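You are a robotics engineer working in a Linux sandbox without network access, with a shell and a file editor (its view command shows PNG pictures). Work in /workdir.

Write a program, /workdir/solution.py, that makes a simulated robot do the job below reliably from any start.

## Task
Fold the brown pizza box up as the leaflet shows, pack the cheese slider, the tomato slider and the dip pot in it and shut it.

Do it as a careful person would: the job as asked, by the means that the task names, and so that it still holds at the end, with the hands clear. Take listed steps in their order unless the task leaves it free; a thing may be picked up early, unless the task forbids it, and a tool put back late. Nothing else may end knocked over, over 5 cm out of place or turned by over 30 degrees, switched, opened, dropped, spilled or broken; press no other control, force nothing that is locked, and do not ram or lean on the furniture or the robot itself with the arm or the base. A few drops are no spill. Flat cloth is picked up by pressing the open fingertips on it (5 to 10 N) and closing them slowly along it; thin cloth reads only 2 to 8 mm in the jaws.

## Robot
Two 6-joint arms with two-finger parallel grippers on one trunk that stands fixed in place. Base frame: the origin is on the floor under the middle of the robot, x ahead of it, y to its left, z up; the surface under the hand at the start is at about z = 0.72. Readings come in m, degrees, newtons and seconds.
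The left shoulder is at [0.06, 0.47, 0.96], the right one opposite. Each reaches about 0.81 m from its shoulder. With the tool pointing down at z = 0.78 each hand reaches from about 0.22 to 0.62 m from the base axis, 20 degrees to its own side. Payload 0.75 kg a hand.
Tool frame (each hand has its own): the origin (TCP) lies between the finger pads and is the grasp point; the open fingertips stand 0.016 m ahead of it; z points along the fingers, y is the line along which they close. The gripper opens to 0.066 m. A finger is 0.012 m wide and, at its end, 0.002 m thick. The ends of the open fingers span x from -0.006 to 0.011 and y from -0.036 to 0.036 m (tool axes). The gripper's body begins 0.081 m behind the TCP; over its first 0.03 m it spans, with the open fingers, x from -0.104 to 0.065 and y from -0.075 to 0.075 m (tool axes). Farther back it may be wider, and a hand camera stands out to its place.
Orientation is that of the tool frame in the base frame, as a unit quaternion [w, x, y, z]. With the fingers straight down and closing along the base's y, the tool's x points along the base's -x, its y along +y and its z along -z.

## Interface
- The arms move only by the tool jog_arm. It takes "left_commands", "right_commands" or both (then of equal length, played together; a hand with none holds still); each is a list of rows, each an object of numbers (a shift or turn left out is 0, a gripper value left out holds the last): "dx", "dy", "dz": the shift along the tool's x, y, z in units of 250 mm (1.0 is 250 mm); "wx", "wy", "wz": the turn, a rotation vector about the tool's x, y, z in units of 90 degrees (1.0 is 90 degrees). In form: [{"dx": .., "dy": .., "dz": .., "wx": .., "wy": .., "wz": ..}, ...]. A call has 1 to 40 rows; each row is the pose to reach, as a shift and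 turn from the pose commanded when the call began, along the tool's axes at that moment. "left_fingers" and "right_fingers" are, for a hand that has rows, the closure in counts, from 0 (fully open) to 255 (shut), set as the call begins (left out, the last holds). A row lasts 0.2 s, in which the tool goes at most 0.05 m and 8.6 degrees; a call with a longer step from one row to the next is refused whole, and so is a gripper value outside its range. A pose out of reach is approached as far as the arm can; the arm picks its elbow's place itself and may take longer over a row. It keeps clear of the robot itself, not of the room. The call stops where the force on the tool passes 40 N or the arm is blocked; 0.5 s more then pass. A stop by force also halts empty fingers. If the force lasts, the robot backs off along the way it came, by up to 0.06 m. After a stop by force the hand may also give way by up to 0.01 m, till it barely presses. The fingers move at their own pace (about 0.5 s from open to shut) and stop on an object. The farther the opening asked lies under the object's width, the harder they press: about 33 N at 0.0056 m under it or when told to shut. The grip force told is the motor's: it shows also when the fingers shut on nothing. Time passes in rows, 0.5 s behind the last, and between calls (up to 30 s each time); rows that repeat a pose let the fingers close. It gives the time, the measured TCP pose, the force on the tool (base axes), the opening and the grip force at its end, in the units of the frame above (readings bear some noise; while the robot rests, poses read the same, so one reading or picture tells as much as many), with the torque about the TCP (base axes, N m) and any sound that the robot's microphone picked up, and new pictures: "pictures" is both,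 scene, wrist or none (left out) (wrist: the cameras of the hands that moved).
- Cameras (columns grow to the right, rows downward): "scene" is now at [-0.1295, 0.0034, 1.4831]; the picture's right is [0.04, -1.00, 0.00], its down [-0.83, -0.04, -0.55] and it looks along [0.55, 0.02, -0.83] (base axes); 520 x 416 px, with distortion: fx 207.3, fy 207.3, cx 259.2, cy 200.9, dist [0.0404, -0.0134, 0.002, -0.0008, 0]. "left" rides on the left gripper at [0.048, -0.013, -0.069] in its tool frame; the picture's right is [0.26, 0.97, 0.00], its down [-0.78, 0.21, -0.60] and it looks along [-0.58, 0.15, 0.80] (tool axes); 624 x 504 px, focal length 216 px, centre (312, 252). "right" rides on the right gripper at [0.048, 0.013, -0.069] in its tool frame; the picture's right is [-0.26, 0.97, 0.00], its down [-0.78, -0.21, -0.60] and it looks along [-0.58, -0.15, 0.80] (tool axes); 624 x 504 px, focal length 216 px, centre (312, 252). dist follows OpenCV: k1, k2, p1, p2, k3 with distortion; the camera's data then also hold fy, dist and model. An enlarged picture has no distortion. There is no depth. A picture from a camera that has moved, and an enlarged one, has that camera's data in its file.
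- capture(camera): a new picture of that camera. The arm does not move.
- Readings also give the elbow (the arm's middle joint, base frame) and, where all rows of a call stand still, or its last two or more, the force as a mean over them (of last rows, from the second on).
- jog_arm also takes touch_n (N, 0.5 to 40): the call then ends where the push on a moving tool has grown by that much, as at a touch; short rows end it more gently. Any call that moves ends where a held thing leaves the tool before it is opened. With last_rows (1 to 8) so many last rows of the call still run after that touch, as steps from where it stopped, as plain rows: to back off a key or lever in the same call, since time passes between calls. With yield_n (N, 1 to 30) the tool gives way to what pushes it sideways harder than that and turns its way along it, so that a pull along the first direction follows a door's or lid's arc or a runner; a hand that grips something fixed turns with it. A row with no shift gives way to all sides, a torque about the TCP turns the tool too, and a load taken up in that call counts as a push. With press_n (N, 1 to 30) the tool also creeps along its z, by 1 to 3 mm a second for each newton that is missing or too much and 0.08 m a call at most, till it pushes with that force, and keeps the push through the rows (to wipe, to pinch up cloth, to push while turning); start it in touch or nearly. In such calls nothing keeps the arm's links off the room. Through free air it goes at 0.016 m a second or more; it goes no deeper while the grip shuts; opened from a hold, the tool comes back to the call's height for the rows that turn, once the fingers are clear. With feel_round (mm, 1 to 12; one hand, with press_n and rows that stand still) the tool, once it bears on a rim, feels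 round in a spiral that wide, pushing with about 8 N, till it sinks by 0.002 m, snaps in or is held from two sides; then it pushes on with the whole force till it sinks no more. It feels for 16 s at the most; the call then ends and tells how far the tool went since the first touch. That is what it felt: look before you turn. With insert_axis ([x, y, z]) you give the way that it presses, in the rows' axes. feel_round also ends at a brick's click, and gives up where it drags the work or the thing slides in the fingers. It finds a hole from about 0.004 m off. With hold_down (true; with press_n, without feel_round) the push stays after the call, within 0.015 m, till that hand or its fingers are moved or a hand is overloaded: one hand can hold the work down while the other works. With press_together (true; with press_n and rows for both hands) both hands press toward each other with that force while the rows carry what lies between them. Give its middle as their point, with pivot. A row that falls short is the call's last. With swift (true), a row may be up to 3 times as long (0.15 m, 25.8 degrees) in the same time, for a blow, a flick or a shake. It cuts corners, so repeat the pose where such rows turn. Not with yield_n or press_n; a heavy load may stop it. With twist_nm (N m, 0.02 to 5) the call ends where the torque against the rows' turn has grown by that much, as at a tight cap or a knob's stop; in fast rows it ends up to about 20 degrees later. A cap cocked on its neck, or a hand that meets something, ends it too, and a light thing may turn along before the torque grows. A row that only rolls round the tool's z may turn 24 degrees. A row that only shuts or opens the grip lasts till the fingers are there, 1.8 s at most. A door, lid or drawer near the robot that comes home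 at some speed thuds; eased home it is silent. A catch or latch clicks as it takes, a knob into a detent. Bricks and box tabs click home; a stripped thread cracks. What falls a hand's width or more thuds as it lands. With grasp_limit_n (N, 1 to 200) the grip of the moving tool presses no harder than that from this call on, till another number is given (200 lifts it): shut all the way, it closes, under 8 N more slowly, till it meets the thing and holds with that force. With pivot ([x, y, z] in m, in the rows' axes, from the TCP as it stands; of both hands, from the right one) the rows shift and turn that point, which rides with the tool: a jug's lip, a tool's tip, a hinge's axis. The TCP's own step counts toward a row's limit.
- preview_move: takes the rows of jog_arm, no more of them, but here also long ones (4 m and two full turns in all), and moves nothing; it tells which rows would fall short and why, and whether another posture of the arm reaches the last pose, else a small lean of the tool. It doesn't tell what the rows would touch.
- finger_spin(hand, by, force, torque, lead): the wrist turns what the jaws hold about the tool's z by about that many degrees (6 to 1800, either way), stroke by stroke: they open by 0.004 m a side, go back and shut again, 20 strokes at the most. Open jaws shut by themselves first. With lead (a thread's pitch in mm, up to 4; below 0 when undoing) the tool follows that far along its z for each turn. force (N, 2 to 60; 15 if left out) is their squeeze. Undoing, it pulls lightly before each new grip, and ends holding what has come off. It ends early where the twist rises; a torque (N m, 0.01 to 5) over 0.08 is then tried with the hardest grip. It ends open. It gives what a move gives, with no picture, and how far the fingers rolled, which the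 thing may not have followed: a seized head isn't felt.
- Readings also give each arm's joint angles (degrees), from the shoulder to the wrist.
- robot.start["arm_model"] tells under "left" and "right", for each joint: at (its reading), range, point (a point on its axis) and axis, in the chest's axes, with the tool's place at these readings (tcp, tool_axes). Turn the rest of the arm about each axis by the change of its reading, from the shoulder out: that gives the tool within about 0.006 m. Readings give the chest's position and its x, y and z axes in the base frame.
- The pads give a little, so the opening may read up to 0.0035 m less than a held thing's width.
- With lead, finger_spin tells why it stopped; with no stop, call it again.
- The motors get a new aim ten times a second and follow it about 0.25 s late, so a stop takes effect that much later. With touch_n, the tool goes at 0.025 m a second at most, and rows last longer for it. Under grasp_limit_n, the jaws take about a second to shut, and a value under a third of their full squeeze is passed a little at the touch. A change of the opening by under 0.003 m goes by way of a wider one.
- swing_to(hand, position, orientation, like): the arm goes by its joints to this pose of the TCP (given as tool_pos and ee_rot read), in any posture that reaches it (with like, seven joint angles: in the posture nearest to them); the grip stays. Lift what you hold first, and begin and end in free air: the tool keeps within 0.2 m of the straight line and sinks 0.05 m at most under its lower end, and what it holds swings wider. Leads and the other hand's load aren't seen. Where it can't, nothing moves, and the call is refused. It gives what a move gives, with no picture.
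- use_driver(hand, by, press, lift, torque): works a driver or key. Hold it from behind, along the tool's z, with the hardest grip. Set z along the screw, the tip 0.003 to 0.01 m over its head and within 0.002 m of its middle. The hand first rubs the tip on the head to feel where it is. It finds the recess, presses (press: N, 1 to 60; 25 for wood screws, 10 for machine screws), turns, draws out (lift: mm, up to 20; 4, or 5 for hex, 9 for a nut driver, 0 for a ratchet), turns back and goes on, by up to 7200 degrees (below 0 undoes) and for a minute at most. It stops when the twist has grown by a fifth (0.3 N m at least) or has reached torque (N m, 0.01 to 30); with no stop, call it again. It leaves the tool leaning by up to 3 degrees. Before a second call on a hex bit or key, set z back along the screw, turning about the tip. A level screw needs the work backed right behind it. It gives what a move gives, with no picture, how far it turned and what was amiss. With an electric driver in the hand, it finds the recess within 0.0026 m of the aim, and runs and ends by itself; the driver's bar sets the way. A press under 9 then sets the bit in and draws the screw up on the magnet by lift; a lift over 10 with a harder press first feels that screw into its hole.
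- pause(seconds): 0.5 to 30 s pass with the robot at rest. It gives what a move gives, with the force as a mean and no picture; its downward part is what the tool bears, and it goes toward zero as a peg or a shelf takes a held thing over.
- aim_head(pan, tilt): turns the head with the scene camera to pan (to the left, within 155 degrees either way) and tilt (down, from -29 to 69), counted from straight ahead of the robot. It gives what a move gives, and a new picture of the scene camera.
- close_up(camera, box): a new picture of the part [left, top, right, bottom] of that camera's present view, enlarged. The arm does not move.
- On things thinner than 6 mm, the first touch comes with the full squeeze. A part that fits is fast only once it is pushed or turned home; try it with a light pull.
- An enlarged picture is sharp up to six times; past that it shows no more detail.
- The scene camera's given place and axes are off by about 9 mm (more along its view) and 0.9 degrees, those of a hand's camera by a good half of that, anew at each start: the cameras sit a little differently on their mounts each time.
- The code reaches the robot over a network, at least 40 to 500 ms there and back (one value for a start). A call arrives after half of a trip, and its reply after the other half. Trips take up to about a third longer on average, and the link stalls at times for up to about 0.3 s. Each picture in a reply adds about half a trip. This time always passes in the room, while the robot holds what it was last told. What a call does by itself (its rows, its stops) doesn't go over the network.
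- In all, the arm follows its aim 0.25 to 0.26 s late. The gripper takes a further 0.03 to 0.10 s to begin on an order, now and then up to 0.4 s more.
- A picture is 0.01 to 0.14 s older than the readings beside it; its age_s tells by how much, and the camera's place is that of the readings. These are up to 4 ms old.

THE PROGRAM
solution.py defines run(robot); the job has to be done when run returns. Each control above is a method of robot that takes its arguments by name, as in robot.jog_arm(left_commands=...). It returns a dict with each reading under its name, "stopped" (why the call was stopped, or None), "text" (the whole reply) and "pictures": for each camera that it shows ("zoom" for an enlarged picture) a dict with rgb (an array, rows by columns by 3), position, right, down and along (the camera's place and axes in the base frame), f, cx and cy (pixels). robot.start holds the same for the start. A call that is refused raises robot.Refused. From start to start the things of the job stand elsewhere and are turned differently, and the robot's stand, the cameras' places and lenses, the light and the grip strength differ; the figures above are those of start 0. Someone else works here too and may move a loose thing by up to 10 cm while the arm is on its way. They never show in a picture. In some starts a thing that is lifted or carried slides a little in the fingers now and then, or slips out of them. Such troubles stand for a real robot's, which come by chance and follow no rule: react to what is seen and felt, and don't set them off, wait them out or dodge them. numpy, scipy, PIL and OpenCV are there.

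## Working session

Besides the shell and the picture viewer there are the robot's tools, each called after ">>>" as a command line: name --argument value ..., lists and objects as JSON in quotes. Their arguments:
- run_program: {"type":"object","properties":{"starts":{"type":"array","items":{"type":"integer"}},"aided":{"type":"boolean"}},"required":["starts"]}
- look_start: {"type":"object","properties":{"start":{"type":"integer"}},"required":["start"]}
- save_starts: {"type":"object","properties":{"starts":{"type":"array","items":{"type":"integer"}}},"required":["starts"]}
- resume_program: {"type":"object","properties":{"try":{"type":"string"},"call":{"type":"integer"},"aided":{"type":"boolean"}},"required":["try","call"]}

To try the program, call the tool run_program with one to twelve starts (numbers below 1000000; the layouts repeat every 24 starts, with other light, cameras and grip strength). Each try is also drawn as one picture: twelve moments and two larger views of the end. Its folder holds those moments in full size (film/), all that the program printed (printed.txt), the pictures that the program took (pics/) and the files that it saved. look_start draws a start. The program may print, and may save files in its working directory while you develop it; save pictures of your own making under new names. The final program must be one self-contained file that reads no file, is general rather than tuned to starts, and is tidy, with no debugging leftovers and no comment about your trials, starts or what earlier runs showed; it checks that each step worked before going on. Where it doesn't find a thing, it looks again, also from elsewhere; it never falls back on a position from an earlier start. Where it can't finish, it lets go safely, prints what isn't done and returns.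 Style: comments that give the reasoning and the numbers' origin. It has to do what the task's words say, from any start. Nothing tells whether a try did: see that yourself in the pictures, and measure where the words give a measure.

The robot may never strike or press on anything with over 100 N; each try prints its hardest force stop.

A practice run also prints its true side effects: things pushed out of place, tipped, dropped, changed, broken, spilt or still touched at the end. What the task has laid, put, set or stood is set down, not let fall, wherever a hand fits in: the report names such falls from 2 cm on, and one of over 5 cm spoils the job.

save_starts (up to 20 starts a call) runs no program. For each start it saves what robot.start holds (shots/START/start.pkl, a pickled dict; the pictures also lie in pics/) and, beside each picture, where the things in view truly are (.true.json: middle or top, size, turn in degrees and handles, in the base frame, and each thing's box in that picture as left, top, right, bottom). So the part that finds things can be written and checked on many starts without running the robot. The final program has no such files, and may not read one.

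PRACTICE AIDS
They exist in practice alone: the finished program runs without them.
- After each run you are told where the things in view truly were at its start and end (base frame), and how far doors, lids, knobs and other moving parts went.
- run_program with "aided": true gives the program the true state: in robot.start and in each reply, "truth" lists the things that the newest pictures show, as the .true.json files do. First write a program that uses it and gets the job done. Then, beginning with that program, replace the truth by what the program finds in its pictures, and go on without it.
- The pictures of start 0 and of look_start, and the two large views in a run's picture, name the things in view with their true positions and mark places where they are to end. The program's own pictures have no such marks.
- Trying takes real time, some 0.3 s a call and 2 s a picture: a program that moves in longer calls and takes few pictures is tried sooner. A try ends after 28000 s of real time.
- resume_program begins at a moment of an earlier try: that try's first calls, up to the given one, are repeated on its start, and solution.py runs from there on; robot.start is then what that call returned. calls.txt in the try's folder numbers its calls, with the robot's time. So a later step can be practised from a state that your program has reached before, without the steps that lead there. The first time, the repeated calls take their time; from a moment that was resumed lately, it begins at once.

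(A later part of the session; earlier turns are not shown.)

```bash
cd /workdir; sed -n 1,290p src/e_vision.py
```

```text
# ---------------------------------------------------------------- seeing

def sample(image, pixels):
    return map_coordinates(image, [pixels[..., 1] - 0.5, pixels[..., 0] - 0.5], order=1, mode='nearest')


def edge_samples(spacing=6.0):
    """Points along all panels' rims, on both faces: panel number, place in the flat blank, direction."""
    found = []
    for number, panel in enumerate(PANELS.values()):
        corners = np.array(panel.corners, float)
        for a, b in zip(corners, np.roll(corners, -1, axis=0)):
            for d in np.arange(3, norm(b - a) - 2, spacing):
                found += [(number, *(a + unit(b - a) * d), z, *unit(b - a), 0) for z in (0, CARD)]
    found = np.array(found)
    return found[:, 0].astype(int), found[:, 1:4], found[:, 4:]


RIM_PANEL, RIM_POINT, RIM_RUN = edge_samples()


def rim_points(box, index=slice(None), shift=0.0, inset=0.0):
    """The rim samples in the room, shifted along the rim, and set in by a share of the way to the card's other face."""
    R, t = (np.array([getattr(slab, key) for slab in box.slabs.values()])[RIM_PANEL[index]] for key in 'Rt')
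    points = RIM_POINT[index] + shift * RIM_RUN[index] + inset * UP * (CARD - 2 * RIM_POINT[index])
    return np.einsum('nij,nj->ni', R, points) + t


def finger_outline():
    """Points and directions along the edges of the open fingers that the hand's camera sees against the room."""
    points, runs = [], []
    for s in (1, -1):
        near, far = np.array([8.2, s * (FULL_GAP / 2 + 1.5), TIP[2]]), np.array([-1.6, s * FULL_GAP / 2, TIP[2]])
        flank, face = np.array([0.2, s * 0.45, -1]), np.array([-0.35, s * 0.1, -1])
        for a, b in ((near + flank * 3, near + flank * 22), (far + [7.8, 0, 0], far + [1.5, 0, 0]),
                     (far + face * 3, far + face * 30)):
            points += [a + (b - a) * f for f in np.linspace(0, 1, 8)]
            runs += [unit(b - a)] * 8
    return np.array(points), np.array(runs)


def hidden_by(balls, eye, points):
    """Whether the robot's balls stand between the eye and the points; those around the eye itself do not count."""
    to_balls, wide = balls - eye, np.resize(RADII, balls.shape[-2]) + 4
    along, far = unit(points - eye) @ np.swapaxes(to_balls, -1, -2), norm(to_balls)[..., None, :]
    return ((far ** 2 - along ** 2 < wide ** 2) & (along > 0) & (along < norm(points - eye)[..., None])
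            & (far > wide + 8)).any(-1)


class View:
    """A picture, its camera, and the robot's own parts that may hide things in it."""

    def __init__(self, picture, arm, balls):
        self.arm, self.balls = arm, balls
        self.read = arm and arm.read
        self.told = (np.column_stack([picture[key] for key in ('right', 'down', 'along')]),
                     np.array(picture['position']) * 1000)
        self.R, self.eye = self.told
        self.focal = np.array([picture['f'], picture.get('fy', picture['f'])])
        self.centre = np.array([picture['cx'], picture['cy']])
        self.lens = picture.get('dist')
        self.raw = picture['rgb'].astype(np.float32)
        self.rgb = cv2.GaussianBlur(self.raw, (0, 0), 0.7)
        self.grey = self.rgb.mean(-1)
        # Red minus blue over the sum tells brown card from the grey table whatever the shading.
        # Where the red is overexposed, up to half of that difference is lost.
        red, _, blue = np.moveaxis(self.rgb, -1, 0)
        self.warmth = (red - blue) / (self.rgb.sum(-1) + 30) * np.interp(red, [243, 255], [1, 1.8])

    @cached_property
    def structure(self):
        """Local means of the products xx, xy and yy of the brightness' relative slopes."""
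        shade = np.log(cv2.GaussianBlur(self.raw.mean(-1), (0, 0), 0.6) + 15)
        y, x = np.gradient(shade)
        return [cv2.GaussianBlur(product, (0, 0), 1.1) for product in (x * x, x * y, y * y)]

    @cached_property
    def blind(self):
        """Zero where the picture shows the room, nan where the robot is in the way."""
        rows, columns = self.grey.shape
        rays = self.rays(np.stack(np.meshgrid(np.arange(2, columns, 4.0), np.arange(2, rows, 4.0)), -1))
        seen = self.shows(self.eye + rays * ((TABLE - self.eye[2]) / np.minimum(rays[..., 2:], -0.05)), 4)
        return np.where(cv2.resize(seen.astype(np.uint8), (columns, rows), interpolation=cv2.INTER_NEAREST), 0, np.nan)

    def project(self, points, pose=None):
        R, eye = pose or (self.R, self.eye)
        d = (points - eye) @ R
        p = d[..., :2] / np.maximum(d[..., 2:], 1e-3)
        if self.lens is not None:
            k1, k2, p1, p2, k3 = self.lens
            r2, xy = (p ** 2).sum(-1, keepdims=True), p.prod(-1, keepdims=True)
            p = p * (1 + k1 * r2 + k2 * r2 ** 2 + k3 * r2 ** 3) + 2 * xy * [p1, p2] + (r2 + 2 * p ** 2) * [p2, p1]
        return p * self.focal + self.centre

    def rays(self, pixels):
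        p = (pixels - self.centre) / self.focal
        return unit(np.concatenate([p, np.ones_like(p[..., :1])], -1)) @ self.R.T

    def shows(self, points, border=8):
        """Whether points are in the picture and not behind the robot."""
        pixels, d = self.project(points), points - self.eye
        far, rays = norm(d), unit(d)
        seen = (pixels > border).all(-1) & (pixels < np.array(self.grey.shape[::-1]) - border).all(-1)
        seen &= (d @ self.R[:, 2] > 20) & (PLATE.range_along(self.eye, rays) > far)
        return seen & ~hidden_by(self.balls, self.eye, points)

    def card_range(self, box, pixels):
        rays = self.rays(pixels)
        return np.min([slab.range_along(self.eye, rays) for slab in box.solids()], axis=0)

    def outline(self, box, index=np.arange(len(RIM_PANEL))):
        """Rim samples that should show as edges: numbers, pixels, outward normals, and whether card lies behind."""
        index = index[self.shows(rim_points(box, index))]
        points = rim_points(box, index)
        pixels, far = self.project(points), norm(points - self.eye)
        normals = unit(self.project(rim_points(box, index, 1.0)) - pixels + 1e-9)[:, ::-1] * [1, -1]
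        beyond = self.card_range(box, pixels + np.multiply.outer([-7, -3, -0.8, 0.8, 3, 7], normals)) - far
        flip = beyond[2] > beyond[3]
        normals[flip], beyond[:, flip] = -normals[flip], beyond[::-1, flip]
        inner = np.isfinite(beyond[3:]).all(0) & (beyond[3] > 8)
        edge = (abs(beyond[2]) < 5) & (inner | np.isinf(beyond[3:]).all(0))
        return index[edge], pixels[edge], normals[edge], inner[edge]

    def edginess(self, pixels, normals, inner, steps):
        """How much each step along the normals looks like the edge; from 1 on it counts as one."""
        line = pixels[:, None] + normals[:, None] * steps[:, None]
        before, behind = (line + normals[:, None] * d for d in (-1, 1))
        # Against the room, warmth drops; a drop onto the black of the robot does not count.
        lit = np.minimum(*(sample(self.grey, line + normals[:, None] * d) for d in (-3, 3))) > 35
        drop = (sample(self.warmth, before) - sample(self.warmth, behind)) * lit / 0.035
        # Against other card, there is the cut edge's pattern or a step in brightness.
        x, y = normals.T[..., None]
        xx, xy, yy = (sample(image, line) for image in self.structure)
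        slope = np.sqrt(np.maximum(xx * x * x + 2 * xy * x * y + yy * y * y, 0)) / 0.045
        return np.where(inner[:, None], slope, drop)

    def support(self, box, index):
        """Evidence for these rim samples: up to 1 for each that lies on an edge, down to -1 for each that does not."""
        _, pixels, normals, inner = self.outline(box, index)
        return np.sum(np.clip(self.edginess(pixels, normals, inner, np.arange(-2.0, 3)).max(1), 0, 2) - 1)

    def match(self, box, reach):
        """Where the edges really are, searched within 'reach' pixels: numbers, pixels, normals, how many were sought."""
        index, pixels, normals, inner = self.outline(box)
        if reach > 6:       # edges within the card's own area are too easily mistaken from afar
            index, pixels, normals, inner = (a[~inner] for a in (index, pixels, normals, inner))
        steps = np.arange(-reach, reach + 0.1, 0.5)
        edge = self.edginess(pixels, normals, inner, steps)
        best, rows = edge.argmax(1), np.arange(len(index))
        found = (edge[rows, best] > 1) & (best > 0) & (best < len(steps) - 1)
        best = np.clip(best, 1, len(steps) - 2)
        a, b, c = (edge[rows, best + k] for k in (-1, 0, 1))
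        offset = steps[best] + 0.5 * np.clip(0.5 * (a - c) / (a - 2 * b + c - 1e-9), -1, 1)
        # Where the fluted cut face shows, the edge is found about a third of the way into it.
        points, middles = rim_points(box, index), rim_points(box, index, inset=0.35)
        cut_shows = np.sum((middles - points) * (self.eye - points), axis=1) > 0
        offset += cut_shows * np.sum((pixels - self.project(middles)) * normals, axis=1)
        return index[found], (pixels + normals * offset[:, None])[found], normals[found], len(index)

    def contrast(self, image, points, outward, places):
        """For each place (x, y, heading) of an outline: summed contrast across it, and how many samples show."""
        turns, limit = np.swapaxes(rot(2, np.radians(places[:, 2])), 1, 2), np.array(image.shape[::-1]) - 1
        image, values = image + self.blind, []
        for ring in (points - outward, points + outward):
            x, y = np.moveaxis(np.clip(self.project(ring @ turns + (places * [1, 1, 0])[:, None]), 0, limit), -1, 0)
            values.append(image[y.astype(int), x.astype(int)])
        difference = np.clip(values[0] - values[1], -0.5, 1)
        return np.nansum(difference, axis=1), np.isfinite(difference).sum(1)

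    def stronger(self, channel, than, least):
        """From 0 to 1: where a colour outweighs another by the logarithm 'least' more than it does in grey things.

        Patches much wider than the food, such as clothes, are left out.
        """
        ratio = np.log((self.rgb[..., channel] + 10) / (self.rgb[..., than] + 10))
        image = np.clip((ratio - np.percentile(ratio[self.grey > 60], 25) - least) / 0.4, 0, 1) * (self.grey > 25)
        if self.arm is None:
            width = int(0.08 * self.focal[0]) | 1       # 80 mm, a metre off
            image = cv2.morphologyEx(image, cv2.MORPH_TOPHAT, np.ones((width, width), np.uint8))
        return image


def match_fingers(view, grey, mount, reach):
    """Where the dark fingers' outline lies in the mean of a hand's pictures."""
    points, runs = finger_outline()
    pixels = view.project(points, mount)
    normals = unit(view.project(points + runs * 0.1, mount) - pixels)[:, ::-1] * [1, -1]
    inside = np.c_[np.full(len(points), 2.0), np.sign(points[:, 1]) * (FULL_GAP / 2 + 6), np.full(len(points), -4.0)]
    normals *= np.sign(np.sum((pixels - view.project(inside, mount)) * normals, axis=1))[:, None]
    steps = np.arange(-reach - 1, reach + 1.01, 0.25)
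    profile = sample(grey, pixels[:, None] + normals[:, None] * steps[:, None])
    rise = profile[:, 8:] - profile[:, :-8]
    weight = (np.maximum(rise - 0.6 * rise.max(1)[:, None], 0)
              * (abs(np.arange(rise.shape[1]) - rise.argmax(1)[:, None]) < 8))
    offset = weight @ steps[4:-4] / (weight.sum(1) + 1e-9)
    found = rise.max(1) > 20
    return points[found], (pixels + normals * offset[:, None])[found], normals[found]


def grid(middle, reach, step, turn=0, turn_step=1):
    """Places (x, y, heading) around a middle one."""
    shifts = np.arange(-(reach // step), reach // step + 1) * step
    turns = np.arange(-(turn // turn_step), turn // turn_step + 1) * turn_step
    return middle + np.stack(np.meshgrid(shifts, shifts, turns), -1).reshape(-1, 3)


def best_match(marks, places):
    """The place where outlines (view, image, points, outward) match best, and their mean contrast there.

    Hidden samples count for a little less than a fair match, so that it gains nothing to hide.
    """
    scores = []
    for part in np.array_split(places, len(places) // 3000 + 1):
        total, seen = np.sum([view.contrast(*mark, part) for view, *mark in marks], axis=0)
        scores.append(total / (0.7 * seen + 0.3 * max(len(mark[2]) for mark in marks) + 1))
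    scores = np.concatenate(scores)
    return places[scores.argmax()], scores.max()


def slide_box(views, box, reach, step, turn):
    """The box at the place where its outline best parts card from the rest, within 'reach' and 'turn' of where it is."""
    marks, back = [], rot(2, np.radians(box.place[2]))
    for view in views:
        index, _, normals, inner = view.outline(box, np.arange(0, len(RIM_PANEL), 3))
        points = (rim_points(box, index) - box.place * [1, 1, 0]) @ back
        outward = unit(normals @ view.R[:, :2].T) @ back * step * 0.7
        marks.append((view, view.warmth / 0.07, points[~inner], outward[~inner]))
    return box.moved(best_match(marks, grid(box.place, reach, step, turn, step / 3))[0])


def bent(box, hinges, angles):
    """The two creases of the wall top lie too close to tell apart, so they are taken to bend alike."""
    angles = dict(zip(hinges, angles))
    return box.folded(angles | {'inner wall': angles['wall top']} if 'wall top' in angles else angles)


def swing_hinges(views, box, ranges):
    """The box with the named hinges at those angles of their ranges that the pictures support best."""
    tries = [bent(box, ranges, angles) for angles in itertools.product(*ranges.values())]
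    moving = np.flatnonzero(norm(rim_points(tries[0]) - rim_points(tries[-1])) > 4)
    moving = moving[::len(moving) // 150 + 1]
    return max(tries, key=lambda guess: sum(view.support(guess, moving) for view in views)
               - sum(abs(guess.angles[name] - box.angles[name]) for name in ranges) / 20)


def find_blank(view):
    """The flat blank's place in a scene picture, by sliding its shape over the card-coloured cells; or None."""
    cell = 4.0
    x, y = np.arange(0, 900, cell), np.arange(-700, 600, cell)
    points = np.stack(np.broadcast_arrays(x[:, None], y, TABLE + CARD), -1)
    warmth, grey = (sample(image, view.project(points)) for image in (view.warmth, view.grey))
    shown = view.shows(points, 2) & (grey > 60)
    warmth -= np.percentile(warmth[shown], 35)          # the bare table sets the light's colour
    vote = np.where((warmth > 0.05) & (warmth < 0.24), 1, -1).astype(np.float32) * shown
    best = 0, None
    for heading in range(0, 360, 3):
        shape = np.zeros((201, 201), np.uint8)
        for panel in PANELS.values():
            corners = np.array(panel.corners) @ rot(2, np.radians(heading))[:2, :2].T / cell + 100
            cv2.fillConvexPoly(shape, np.round(corners[:, ::-1]).astype(np.int32), 1)
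        kernel = 2.0 * shape - cv2.dilate(shape, np.ones((11, 11)))     # card inside, none in a band around
        score = cv2.filter2D(vote, -1, kernel, borderType=cv2.BORDER_CONSTANT)
        i, j = np.unravel_index(score.argmax(), score.shape)
        if score[i, j] > best[0]:
            best = score[i, j], (x[i], y[j], heading)
    return Box(best[1]) if best[0] * cell ** 2 > 40000 else None      # a third of the blank's area at least


def rectangle_marks(length, width):
    """Points along the sides of a rectangle about the origin, and the outward direction at each."""
    outward = np.repeat([(1.0, 0, 0), (0, 1, 0), (-1, 0, 0), (0, -1, 0)], 14, axis=0)
    along = np.cross(UP, outward) * np.tile(np.linspace(-0.93, 0.93, 14), 4)[:, None]
    return (outward + along) * [length / 2, width / 2, 0], outward


def find_leaflet(views, box):
    """The leaflet's stand: a white board of 420 x 328 mm that leans back at 54 degrees and faces the work."""
    points, outward = rectangle_marks(420, 328)
    lean, middle = rot(0, np.radians(54)), UP * (TABLE + 164 * sin(54))
    places = grid([450, 0, 0], 650, 20, 180, 5)
    toward = (box.place - places)[:, :2]
    places = places[(np.sum(unit(toward) * np.c_[sin(places[:, 2]), -cos(places[:, 2])], axis=1) > 0.75)
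                    & (abs(norm(toward) - 400) < 200) & (places[:, 0] > 200)]
    for step, blot in ((16, 17), (7, 5), (3, 1)):       # at first the print is blotted out
        whites = [np.log(cv2.morphologyEx(view.rgb.min(-1), cv2.MORPH_CLOSE, np.ones((blot, blot))) + 20) / 0.2
                  + np.where(view.grey > 70, 0, np.nan) for view in views]
        place, _ = best_match([(view, white, points @ lean.T + middle, outward @ lean.T * step)
                               for view, white in zip(views, whites)], places)
        places = grid(place, 2.5 * step, step / 2.5, step / 2, step / 10)
    R = rot(2, np.radians(place[2])) @ lean
```

```bash
cd /workdir; sed -n 290,540p src/e_vision.py
```

```text
    R = rot(2, np.radians(place[2])) @ lean
    return Slab(rectangle(-210, 210, -200, 164), 60, R, place * [1, 1, 0] + middle - R[:, 2] * 60)


def find_tray(view, near):
    """The steel tray of 100 x 270 mm, by the fine lines of its rim."""
    points, outward = rectangle_marks(104, 274)
    xx, _, yy = view.structure
    mark = view, np.sqrt(xx + yy) / 0.08, points + UP * (TABLE + 7), outward * 5
    place, _ = best_match([mark], grid([*near[:2], 0], 90, 6, 90, 3))
    place, _ = best_match([mark], grid(place, 6, 2, 3, 1))
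    return Slab(rectangle(-50, 50, -135, 135), 9, rot(2, np.radians(place[2])), np.r_[place[:2], TABLE])


def loose_hinges(panel):
    """The hinges that work on a panel may have bent, in the order to search them, and the angles to try."""
    if panel == 'front wall':
        return [{'front wall': range(0, 100, 5), 'wall top': range(0, 95, 6)}]
    if panel == 'lid':
        return [{'back wall': range(35, 96, 6), 'lid': range(0, 95, 5)}, {'flap': range(40, 112, 4)}]
    ears = [name for name in PANELS if PANELS[name].parent == panel and 'ear' in name]
    return ([{panel: range(-20 if 'ear' in panel else 0, 112, 3)}] if panel else []) + [
        {ear: range(-21, 6, 3)} for ear in ears]


# How far off the calibration's unknowns may be: per arm six joints and the camera's turn and place, then
# the scene camera's turn and place.
ARM_DOUBT = np.r_[np.radians([1, 1, 1, 3, 2, 3]), np.radians([0.6] * 3), [5.0] * 3]
DOUBT = np.r_[ARM_DOUBT, ARM_DOUBT, np.radians([1.0] * 3), [9.0] * 3] / 2
# After it, a hand's camera is still a little off, in another way in each posture.
POSTURE_DOUBT = np.r_[np.tile(np.r_[np.zeros(6), np.radians([0.06] * 3), [0.25] * 3], 2), np.zeros(6)]
HINGES = [name for name in PANELS if name not in ('base', 'inner wall')]


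class Watcher(Mover):
    """Adds the cameras: calibration, and following the box through its folds."""

    def __init__(self, robot):
        super().__init__(robot)
        self.errors = np.zeros(len(DOUBT))
        self.scene = None
        for arm in self.arms:
            (R, eye), (p, tool) = View(robot.start['pictures'][arm.name], arm, None).told, self.tool_reading(arm)
            arm.mount = Rotation.from_matrix(tool.T @ R).as_matrix(), (eye - p) @ tool

    def arm_errors(self, arm, errors):
        return errors[:12] if arm is self.left else errors[12:24]

    def mount(self, arm, errors):
        e = self.arm_errors(arm, errors)
        return turn(e[6:9]) @ arm.mount[0], arm.mount[1] + e[9:]

    def camera(self, view, errors):
        if view.arm is None:
            return turn(errors[24:27]) @ view.told[0], view.told[1] + errors[27:]
        tip, R = view.arm.pose(view.read + self.arm_errors(view.arm, errors)[:6])
        mount_R, mount_p = self.mount(view.arm, errors)
        return R @ mount_R, tip + R @ (mount_p - TIP)

    def view(self, picture, arm=None):
        view = View(picture, arm, np.concatenate([a.balls(a.measured()) for a in self.arms]))
        view.R, view.eye = self.camera(view, self.errors)
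        return view

    def hand_view(self, arm):
        return self.view(self.robot.capture(camera=arm.name)['pictures'][arm.name], arm)

    def zoom_view(self, around=None, size=290):
        """An enlarged scene picture of about 'size' mm to each side of a point, or of the box."""
        scene = self.scene
        if around is None:
            points = rim_points(self.box)
            around = points[points[:, 0] > 200].mean(0)         # the robot's plate hides the rest
        middle, half = scene.project(around), size * scene.focal[0] / norm(around - scene.eye)
        limits = np.clip(np.r_[middle - [half, half * 0.8], middle + [half, half * 0.8]], 0,
                         np.tile(scene.grey.shape[::-1], 2))
        reply = self.robot.close_up(camera='scene', box=limits.astype(int).tolist())
        return self.view(reply['pictures']['zoom'])

    def fit(self, views, box, reaches, hinges=(), doubt=POSTURE_DOUBT):
        """Fit the box's place, the named hinges and the calibration, as far as it is in doubt, to the views' edges.

        Returns the box, the calibration and the share of the edges that lie within 2 pixels.
        """
        count = 3 + len(hinges)
        x = start = np.r_[box.place, [box.angles[name] for name in hinges], self.errors]
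        hands = [[view for view in views if view.arm is arm] for arm in self.arms if doubt is DOUBT]
        hands = [(group[0], np.mean([view.grey for view in group], axis=0)) for group in hands if group]
        doubt = np.r_[20, 20, 3, [1.5] * len(hinges), doubt]
        steps = np.diag(doubt)[doubt > 0]

        def unpack(x):
            return bent(box.moved(x[:3]), hinges, x[3:count]), x[count:]

        def misses(x):
            guess, errors = unpack(x)
            points = rim_points(guess)
            out = [np.sum((view.project(points[index], self.camera(view, errors)) - pixels) * normals, axis=1)
                   for view, (index, pixels, normals, _) in zip(views, rims)]
            out += [3 * np.sum((view.project(points, self.mount(view.arm, errors)) - pixels) * normals, axis=1)
                    for (view, _), (points, pixels, normals) in zip(hands, fingers)]
            return np.concatenate(out)

        for reach in reaches:
            guess, errors = unpack(x)
            for view in views:
                view.R, view.eye = self.camera(view, errors)
            rims = [view.match(guess, reach) for view in views]
            fingers = [match_fingers(view, grey, self.mount(view.arm, errors), reach) for view, grey in hands]
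            miss = misses(x)
            slopes = np.array([misses(x + step * 1e-3) - miss for step in steps]).T / 1e-3
            for _ in range(5):      # Gauss-Newton with Cauchy weights, so that false edges count for little
                weighted = slopes.T / (1 + (miss / max(0.7, reach / 5)) ** 2)
                x = x - np.linalg.solve(weighted @ slopes + np.eye(len(steps)),
                                        weighted @ miss + (x - start)[doubt > 0] / doubt[doubt > 0]) @ steps
                miss = misses(x)
        matched = sum(len(rim[0]) for rim in rims)
        return *unpack(x), np.sum(abs(miss[:matched]) < 2) / max(60, sum(rim[3] for rim in rims))

    def locate(self, views, box, panel, reach):
        """The box as the views show it, searched within 'reach' of this one, and the share of its edges found."""
        for view in views:
            view.R, view.eye = self.camera(view, self.errors)
        if reach > 30:
            box = slide_box(views, box, reach, 14, 35)
        box = self.fit(views, slide_box(views, box, 30, 6, 10), (10, 7))[0]
        for ranges in loose_hinges(panel):
            box = swing_hinges(views, box, ranges)
        box, _, share = self.fit(views, box, (8, 5, 3), HINGES)
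        return box, share

    def lookout(self, arm, panel):
        """A pose from which the hand's camera sees the box, and the arm hides little from the scene camera."""
        n, some = 1200, np.arange(0, len(RIM_PANEL), 13)
        points = rim_points(self.box, some)
        weights = 1.0 + 6 * (np.array(list(PANELS))[RIM_PANEL[some]] == panel)
        z = unit(self.rng.uniform([-1, -1, -1.4], [1, 1, -0.9], (n, 3)))
        q = arm.solve(np.average(points, 0, weights) - z * self.rng.uniform(170, 290, (n, 1)),
                      frame(z, self.rng.normal(size=(n, 3))))
        q = q[joint_room(q) > 8]
        q = q[self.free_space(arm, q, arm.gap) > 40]
        if not len(q):
            raise Miss(f'the {arm.name} camera has no free view')
        tips, R = arm.pose(q)
        d = (points - (tips + R @ (arm.mount[1] - TIP))[:, None]) @ R @ arm.mount[0]
        # The fingers fill the lower part of the picture.
        seen = (abs(d[..., 0]) < 1.25 * d[..., 2]) & (abs(d[..., 1] + 0.63 * d[..., 2]) < 0.46 * d[..., 2])
        balls = arm.balls(q)
        score = (seen - 1.5 * hidden_by(balls, self.scene.eye, points)) @ weights / weights.sum()
        for slab in self.things.values():
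            score -= 0.3 * hidden_by(balls, self.scene.eye, slab.t[None])[:, 0] * (slab.t[2] < TABLE + 10)
        return arm.pose(q[(score - 0.08 * abs(q - arm.q).max(1)).argmax()])

    def look_around(self, panel=None):
        """Pictures of the box from both hands and from above."""
        for arm in self.arms:
            try:
                self.fly(arm, *self.lookout(arm, panel))
            except Miss as miss:
                print(f'Looking from where the hand is: {miss}')
        return [self.zoom_view(), *map(self.hand_view, self.arms)]

    def look(self, panel=None, before=None):
        """Find the box again after work on a panel: near where it should be, else anywhere within reach of that."""
        guesses = [self.box] + [before] * (before not in (None, self.box))
        guesses += [Box(box.place, 'lid' if box.ground == 'base' else 'base', box.angles)
                    for box in guesses if panel == 'back wall']
        for least in (0.55, 0.5, 0.4):
            views = self.look_around(panel)
            found = [self.locate(views, box, panel, 30) for box in guesses[:4 if panel == 'back wall' else 1]]
            if max(share for _, share in found) < 0.62:
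                found += [self.locate(views, box, panel, 210) for box in guesses]
            box, share = max(found, key=lambda pair: pair[1])
            self.note('look', box, [share for _, share in found])
            if share > least:
                self.box = box
                return
        raise GiveUp('the box is not to be made out in the pictures')

    def check_place(self):
        """Someone may have moved the box since the last look."""
        moved = slide_box([self.zoom_view()], self.box, 110, 10, 0)
        self.note('check', moved.place - self.box.place)
        if norm(moved.place - self.box.place) > 15:
            raise Miss('the box has been moved')

    def viewpoints(self, arm, count):
        """Poses with unlike wrist angles from which the hand's camera has the blank in the middle of its picture."""
        n = 3000
        tips = self.box.at(30, 0, 0) + self.rng.uniform([-120, -200, 110], [200, 260, 180], (n, 3))
        R = tilted(unit((arm.shoulder - self.box.at(0, 0)) * [1, 1, 0]), self.rng.uniform(-12, 48, n),
                   self.rng.uniform(-35, 35, n), self.rng.uniform(-180, 180, n))
        q = arm.solve(tips, R)
        eye, look = tips + R @ (arm.mount[1] - TIP), R @ unit([-0.25, 0, 0.95])
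        centred = eye + look * ((TABLE - eye[:, 2]) / look[:, 2])[:, None]
        q = q[(joint_room(q) > 5) & (look[:, 2] < -0.6) & (abs(q[:, 5]) < 2.3)
              & (norm(centred - self.box.at(45, 0)) < 75)]
        q = q[self.free_space(arm, q, FULL_GAP) > 45]
        if len(q) < count:
            raise Miss(f'the {arm.name} camera cannot get a look at the blank')
        chosen = [abs(q - arm.q).max(1).argmin()]
        while len(chosen) < count:
            chosen.append(norm((q[:, None] - q[chosen]) * [2, 1, 1, 1, 1, 0.5]).min(1).argmax())
        q = q[chosen][np.argsort(q[chosen, 5])]
        return zip(*arm.pose(q if abs(q[0, 5] - arm.q[5]) < abs(q[-1, 5] - arm.q[5]) else q[::-1]))

    def calibrate(self):
        """The readings are degrees off, the work needs millimetres: use the blank as a calibration target."""
        views = []
        for arm in self.arms:
            for tip, R in self.viewpoints(arm, 6):
                self.fly(arm, tip, R)
                self.move(arm, rest=1)
                views.append(self.hand_view(arm))
            self.park(arm)
        views.append(self.zoom_view())
        box, errors, share = self.fit(views, self.box, (40, 28, 18, 10, 5, 3, 3), doubt=DOUBT)
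        self.note('calibration', share)
        if share < 0.6:
            raise Miss('the pictures of the blank do not agree')
        self.box, self.errors, self.things['leaflet'] = box, errors, find_leaflet(views[::2], box)
        self.scene.R, self.scene.eye = self.camera(self.scene, errors)
        for arm in self.arms:
            arm.offsets = self.arm_errors(arm, errors)[:6]
            self.settle(arm)

    def find_bearings(self):
        """Find the blank and calibrate on it. If that fails, look again with the hands out of the way."""
        self.scene = self.view(self.robot.start['pictures']['scene'])
        for _ in range(4):
            self.box = find_blank(self.scene)
            try:
                if self.box is None:
                    raise Miss('the blank is not in view')
                self.things['leaflet'] = find_leaflet([self.scene], self.box)
                return self.calibrate()
            except Miss as miss:
                print(f'Looking again: {miss}')
            for arm in self.arms:
                self.park(arm)
            self.scene = self.view(self.robot.capture(camera='scene')['pictures']['scene'])
        raise GiveUp('could not find the flat box')
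```

```bash
cd /workdir; sed -n 1,320p src/f_fold.py
```

```text
# ---------------------------------------------------------------- folding
# Measured on this card: a crease bent to some angle springs back to 0.64 of what that exceeds 15 degrees,
# and resists with about 1.6 N mm a radian for each mm of its length.

HOLD_FORCE = 24.0       # on the base: with the finger's friction enough for the folds, and well under the 40 N stop
EDGE_PUSH = 9.5         # on a flat panel's edge: enough to lift it past its yield, less than the holder bears
FOLD_GAP = 40.0
PACKING_PLACE = np.array([358.0, -100.0, 68.0])
WALL_HEIGHT = 58.0
STRIP = ('front wall', 'wall top', 'inner wall')
NOSE_UP = 36.0                  # what the back wall's crease keeps of a right angle, under the box's weight
STRIP_SPOTS = (22, 52, 82)      # along the inner wall's edge: on a tab or clear of both


def rest_after(peak):
    return 0.64 * max(peak - 15, 0)


def peak_for(rest):
    return rest / 0.64 + 15


def fold_force(angle, rest, length, radius):
    return 1.6 * length * np.radians(max(angle - max(rest, rest_after(angle)), 0)) / radius


def outer_finger(R, outward, gap):
    """From between the jaws to the end of the finger that lies toward 'outward'."""
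    y = R[..., 1]
    return y * np.sign(np.sum(y * outward, axis=-1, keepdims=True)) * gap / 2


def under_edge(edge, radial, outward, depth, R, gap=FOLD_GAP):
    """Where the tip is when a panel's edge has ridden 'depth' up the outer finger's face.

    Once the panel is steeper than the finger, the finger's end pushes on its face, that far from the edge.
    """
    along = np.cross(UP, outward)
    down = unit(R[..., 2] - np.multiply.outer(R[..., 2] @ along, along))
    steeper = (-radial @ outward > down @ outward)[..., None]
    return edge + depth * np.where(steeper, -radial, down) - outer_finger(R, outward, gap)


class Folder(Watcher):
    """The folds. One hand presses the box on the table, the other works."""

    def __init__(self, robot):
        super().__init__(robot)
        self.peaks = {}

    def insist(self, what, done, action, panel, tries, place=None, slack=6):
        """Bring the box to its place and attempt a step at a panel, until the look after it shows that it is done."""
        for _ in range(tries):
            if done():
                return
            if place is not None:
                self.bring(place, slack)
            self.attempt(what, action, panel)
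        if not done():
            raise GiveUp(f'could not {what}')

    def attempt(self, what, action, panel=None):
        before = self.box
        for step in (action, self.withdraw):
            try:
                step()
            except Miss as miss:
                self.note('miss', what, miss)
                print(f'Trouble on the way to {what}: {miss}')
        self.look(panel, before)

    def withdraw(self):
        """Take all push off both hands, loosen their hold and lift them the way that is freest."""
        for arm in self.arms:
            if arm.force.any():
                arm.q = arm.measured()
            if arm.holding:
                self.release(arm, self.opening(arm) + 20)
        paths = {}
        for arm in self.arms:
            tip, R = arm.pose()
            if tip[2] < TABLE + 75:
                ups = UP - np.linspace(0, 1, 4)[:, None] * R[:, 2] * [1, 1, 0] / max(-R[2, 2], 0.5)
                tips = tip + ups[:, None] * np.linspace(0, TABLE + 85 - tip[2], 7)[1:, None]
                space = np.nan_to_num(self.free_space(arm, arm.solve(tips, R), arm.gap), nan=-99)
                paths[arm] = self.straight(arm, [Way(tip, R), Way(tips[np.minimum(space, 20).sum(1).argmax(), -1], R, step=25)])
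        if paths:
            self.play(paths)

    def stand_clear(self):
        for step in (self.withdraw, lambda: self.park(self.left), lambda: self.park(self.right)):
            try:
                step()
            except Miss as miss:
                print(f'Trouble in drawing back: {miss}')

    def best_place(self, wish, shapes, margin, *tasks):
        """The place nearest the wished one where the box, in all these shapes, keeps a margin to the room.

        Each task lists ways (arm, opening, tips, axes) to work at the box as it stands; one should be possible there.
        """
        here = self.box.place
        points = np.concatenate([rim_points(shape)[::6] for shape in shapes]
                                + [slab.world(np.c_[slab.corners, 0 * slab.offsets])
                                   for shape in shapes for slab in shape.solids()])
        outside = {name: solid for name, solid in (self.things | {'plate': PLATE}).items()
                   if name == 'tray' or self.box.slabs['base'].distance(solid.t) > 5}
        best = np.array(wish, float)
        for spread in (35, 25, 10, 4):
            places = best + self.rng.normal(0, spread, (200, 3)) * [1, 1, 0.18] * np.arange(200).clip(0, 1)[:, None]
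            turns = rot(2, np.radians(places[:, 2] - here[2]))

            def there(points):
                return (points - here * [1, 1, 0]) @ np.swapaxes(turns, 1, 2) + (places * [1, 1, 0])[:, None]

            # If it cannot be helped, the tray may be nudged; the leaflet less so, and the rest not at all.
            cost = norm((places - wish) * [1, 1, 4])
            for name, solid in outside.items():
                overlap = np.maximum(margin - solid.distance(there(points), sideways=True).min(1), 0)
                cost += {'tray': 0.5, 'leaflet': 4}.get(name, 20) * overlap ** 2
            for task in tasks:
                hardships = []
                for arm, gap, tips, R in task:
                    q = arm.solve(there(tips), turns[:, None] @ R)
                    clear = np.nan_to_num(clearance(arm.balls(q, gap), self.room()))
                    hardships.append((np.maximum(6 - joint_room(q), 0) ** 2 + np.maximum(14 - clear, 0) ** 2).max(1))
                cost += 2 * np.min(hardships, axis=0)
            best = places[cost.argmin()]
        return best

    def pressing_plans(self, arm, spots, boxes, keep=300, dragged=None):
        """Ways to press with the shut fingers on one of the spots (u, v) of the panels that lie on the table."""
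        n = 900
        home = unit((arm.shoulder - boxes[0].at(*spots[0])) * [1, 1, 0])
        R = tilted(home, self.rng.uniform(-30, 52, n), self.rng.uniform(-42, 42, n), self.rng.uniform(-180, 180, n))
        spots = np.c_[np.array(spots)[self.rng.integers(len(spots), size=n)], CARD + resting_height(R)]
        places = [boxes[0]] + [dragged] * bool(dragged)
        tips = np.stack([box.slabs[box.ground].world(spots) for box in places], 1)
        tilt = np.degrees(np.arccos(-R[:, 2, 2]))
        flat = [name for name in PANELS if all(box.axes(name)[2, 2] > 0.99 for box in boxes)]
        return self.rate(arm, R, tips, 0, boxes + places[1:], flat, 0.1 * tilt + np.maximum(tilt - 42, 0), keep)

    def ridge_plans(self, arm, u, alongs, boxes):
        """Ways to press on the wall top with the shut fingers, their broad way across it so that they stay on it."""
        n, (out, along, _) = 400, self.box.axes()
        lean, ahead = self.rng.uniform(-45, 45, n), self.rng.uniform(-12, 12, n)
        R = tilted(along, lean, -ahead, self.rng.choice([0, 180], n) + self.rng.uniform(-25, 25, n))
        spots = np.c_[np.full(n, u), self.rng.choice(alongs, n), WALL_HEIGHT + resting_height(R)]
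        return self.rate(arm, R, self.box.slabs['base'].world(spots)[:, None], 0, boxes,
                         (*STRIP, 'side+', 'front ear+', 'front ear-'), abs(lean) / 8 + abs(ahead) / 4, 100)

    def team(self, options):
        """Of several (worker's plans, holder's plans), the best pair."""
        score, work, hold = max((self.pair(*option) for option in options), key=lambda found: found[0])
        self.note('team', score, work, hold)
        if work is None:
            raise Miss('there is no room for both hands')
        return work, hold

    def make_room(self, arm, postures):
        """Park the other hand if it is near any of these postures."""
        other = self.other(arm)
        if arm_to_arm(arm.balls(postures), other.balls()).min() < 30 and not other.force.any():
            self.park(other)

    def hover(self, arm, tip, R, gap):
        """Come to a place above the work and take out what the arm is off there."""
        self.fly(arm, tip, R, gap)
        self.move(arm, Way(tip, R), rest=1)
        if not self.other(arm).force.any():
            self.check_place()

    def press(self, plan, force=HOLD_FORCE):
        tip, R = plan.tips[0], plan.R
        self.make_room(plan.arm, plan.q)
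        self.hover(plan.arm, tip + UP * 18, R, 0)
        self.move(plan.arm, Way(tip, R, step=6), Way(tip, R, -UP * force), rest=1)

    def drag(self, place):
        """Drag the flat blank under two pressing fingers, which grip the card a little better than the table does.

        They press far apart and near the corners of panels, or the table's friction would win in a turn.
        """
        start, end = self.box, self.box.moved(place)
        spots = {self.left: [(120, 80), (75, 80), (70, 130), (120, 130), (175, 75), (120, 40)],
                 self.right: [(-120, -80), (-75, -80), (-70, -130), (-120, -130), (-170, -75), (-75, -40)]}
        plans = self.team([[self.pressing_plans(arm, spots[arm], [start], 40, end) for arm in self.arms]])
        for plan in plans:
            self.press(plan, 12)
        aims = {plan.arm: plan.tips[0] for plan in plans}
        for share in (1, 0.6, 0.6):
            left = [(plan.tips[1] - plan.arm.pose(plan.arm.measured())[0]) * [1, 1, 0] for plan in plans]
            if max(norm(left)) < 5:
                break
            paths = {}
            for plan, d in zip(plans, left):
                tips = np.linspace(aims[plan.arm], aims[plan.arm] + d * share, int(max(norm(left)) / 10) + 3)
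                force = 2.5 * d / max(norm(d), 5) - UP * 12
                paths[plan.arm] = [(plan.arm.solve(tip, plan.R), force) for tip in [*tips, tips[-1]]]
                aims[plan.arm] = tips[-1]
            self.play(paths)
        self.box = end

    def pinch(self, arm, force=14):
        """Shut the jaws on card, so lightly that their opening still shows whether there is any."""
        arm.holding = True
        self.move(arm, gap=0, rest=5, grasp_limit_n=force)
        self.show(arm, 'pinch')
        if self.opening(arm) < 0.7:
            raise Miss('the jaws shut on nothing')

    def release(self, arm, gap):
        arm.holding = False
        self.move(arm, gap=gap, rest=2, grasp_limit_n=200)

    def pinch_pose(self, box, name, along, depth, side, flip):
        """Tip and axes for the jaws astride a standing wall, 'depth' down from its top, the wrist leaning along it."""
        crease, angle = box.crease(name), box.angles[name]
        z = -np.multiply.outer(cos(side), crease.radial(angle)) - np.multiply.outer(sin(side), crease.along)
        tip = (crease.middle + crease.radial(angle) * (PANELS[name].reach - depth)
               + crease.normal(angle) * PANELS['wall top'].reach / 2 * (name == 'front wall')
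               + np.multiply.outer(along, crease.along))
        return tip, frame(z, np.multiply.outer(flip, crease.normal(angle)))

    def take_hold(self, boxes, walls, depth=24, force=14):
        """Pinch one of the walls so that the hand can go along with all these boxes. Returns the arm and its ways."""
        n, plans = 300, []
        for name in walls:
            grasp = self.rng.uniform(-55, 55, n), depth, self.rng.uniform(-35, 35, n), self.rng.choice([-1, 1], n)
            path = [boxes[0], *boxes, boxes[-1]]
            tips, R = (np.stack(part, 1) for part in zip(*[self.pinch_pose(box, name, *grasp) for box in path]))
            tips[:, [0, -1]] -= R[..., 2][:, [0, -1]] * (depth + 20)
            for arm in self.arms:
                plans += self.rate(arm, R, tips, 32, path, STRIP if name == 'front wall' else [name],
                                   abs(grasp[0]) / 20 + abs(grasp[2]) / 8, 1)
        if not plans:
            raise Miss('no hand can get hold of the box')
        score, arm, R, _, tips, _, _ = max(plans, key=lambda plan: plan.score)
        self.note('hold', round(score), arm.name)
        self.make_room(arm, arm.solve(tips, R))
        self.hover(arm, tips[0], R[0], 32)
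        self.move(arm, Way(tips[1], R[1]))
        self.pinch(arm, force)
        return arm, [Way(*pose) for pose in zip(tips[1:], R[1:])]

    def shift(self, place, walls):
        """Pinch one of the standing walls and slide the box along the table."""
        arm, (start, end, away) = self.take_hold([self.box, self.box.moved(place)], walls)
        self.move(arm, *[way._replace(tip=way.tip + UP * 3) for way in (start, end)], end, rest=1)
        self.box = self.box.moved(place)
        self.release(arm, 32)
        self.move(arm, away)

    def edge_stroke(self, name, start, peak, R, swing, along):
        """Box and way for each step of the stroke that raises a panel whose edge is off the table.

        Past upright the hand leans back by 'swing' more, which spares reach.
        """
        crease, reach = self.box.crease(name), PANELS[name].reach
        steps = []
        for angle in np.linspace(start, peak, int((peak - start) / 6) + 2):
            depth = np.interp(angle, [start + 15, start + 50], [min(reach * sin(start), 12), 12])
            axes = about(crease.along, swing * np.interp(angle, [70, 125], [0, 1])) @ R
            tip = under_edge(crease.point(angle, reach, along), crease.radial(angle), crease.out, depth, axes)
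            force = (0.8 * fold_force(angle, start, 176, reach - depth) * crease.normal(angle)
                     - np.interp(angle, [25, 55], [6, 0]) * crease.radial(angle))
            steps.append((self.box.folded({name: angle}), Way(tip, axes, force)))
        return steps

    def plan_lift(self, name, stroke, alongs, inwards):
        """Both hands' parts in a stroke that starts at the edge of a panel; the holder presses in line with it.

        The open hand leans 15 degrees away from the panel, so that the finger's face is a steep ramp.
        Returns the holder's plan, the working arm, its axes at the first touch, and the stroke's arguments.
        """
        box, crease, n = self.box, self.box.crease(name), 250
        lean, side = self.rng.uniform(10, 22, n), self.rng.uniform(14, 28, n) * self.rng.choice([-1, 1], n)
        flip, swing = self.rng.choice([0, 180], n), self.rng.uniform(0, 28, n)
        R = tilted(crease.out, lean, side, flip)
        first = tilted(crease.out, self.rng.uniform(3, lean - 4), -3 * np.sign(side), flip + 12 * np.sign(side))
        options = []
        for along in alongs:
            steps = stroke(R, swing, along)
            boxes, ways = zip(*[steps[k] for k in np.r_[0, np.linspace(0, len(steps) - 1, 5), 1].astype(int)])
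            tips = np.stack([way.tip for way in ways], 1)
            tips[:, :2] += crease.out * 8
            tips[:, -1] += UP * 15 - crease.out * 40        # where the soft arm jumps to if the finger slips off
            axes = np.stack([first] + [way.R for way in ways[1:]], 1)
            spots = [(crease.middle + crease.along * (along + aside) - crease.out * inward - box.at(0, 0))
                     @ box.axes()[:2].T for aside in (-20, 0, 20) for inward in inwards]
            cost = 0.5 * abs(lean - 15) + 0.3 * (abs(side) - 14) + abs(along) / 25 + swing / 20
            touched = STRIP if name == 'front wall' else [name]
            options += [([plan._replace(index=(plan.index, along))
                          for plan in self.rate(arm, axes, tips, FOLD_GAP, boxes, touched, cost)],
                         self.pressing_plans(self.other(arm), spots, list(boxes[1:6:2]))) for arm in self.arms]
        work, hold = self.team(options)
        i, along = work.index
        return hold, work.arm, first[i], (R[i], swing[i], along)

    def engage_edge(self, arm, R, tip, force, outward):
        """Bring the finger down beside the edge, onto the table if the edge is low, and up to it."""
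        low = tip[2] - abs(R[2, 1]) * FOLD_GAP / 2 < TABLE + 2
        tip, down = tip + UP * 4.9 * abs(R[2, 0]), -UP * 5 * low
        self.hover(arm, tip + outward * 8 + UP * 12, R, FOLD_GAP)
        self.move(arm, Way(tip + outward * 7, R, NO_FORCE, 5), Way(tip + outward * 7, R, down), Way(tip, R, down, 4),
                  Way(tip, R, force + down), rest=1)

    def start_lift(self, arm, first, R, crease, reach, along):
        """Flat card offers no gap to get under: push on its edge, and return the ways that lift it by 33 degrees.

        One corner of the finger's end takes the edge up by friction. That would slip at about 15 degrees,
        so after 4 mm the hand rocks from the axes 'first' to R, which walks the other corner under the edge.
        """
        corner = np.array([4.9 * np.sign(R[2, 0]), 0, 0])

        def way(angle, axes):
            return Way(crease.point(angle, reach, along) - outer_finger(axes, crease.out, FOLD_GAP) - axes @ corner, axes,
                       fold_force(angle, 0, 176, reach) * crease.normal(angle) - EDGE_PUSH * crease.radial(angle), 3)

        ways = [way(0, first), way(5, first), way(8, frame(R[:, 2], first[:, 1])), way(9, R)]
```

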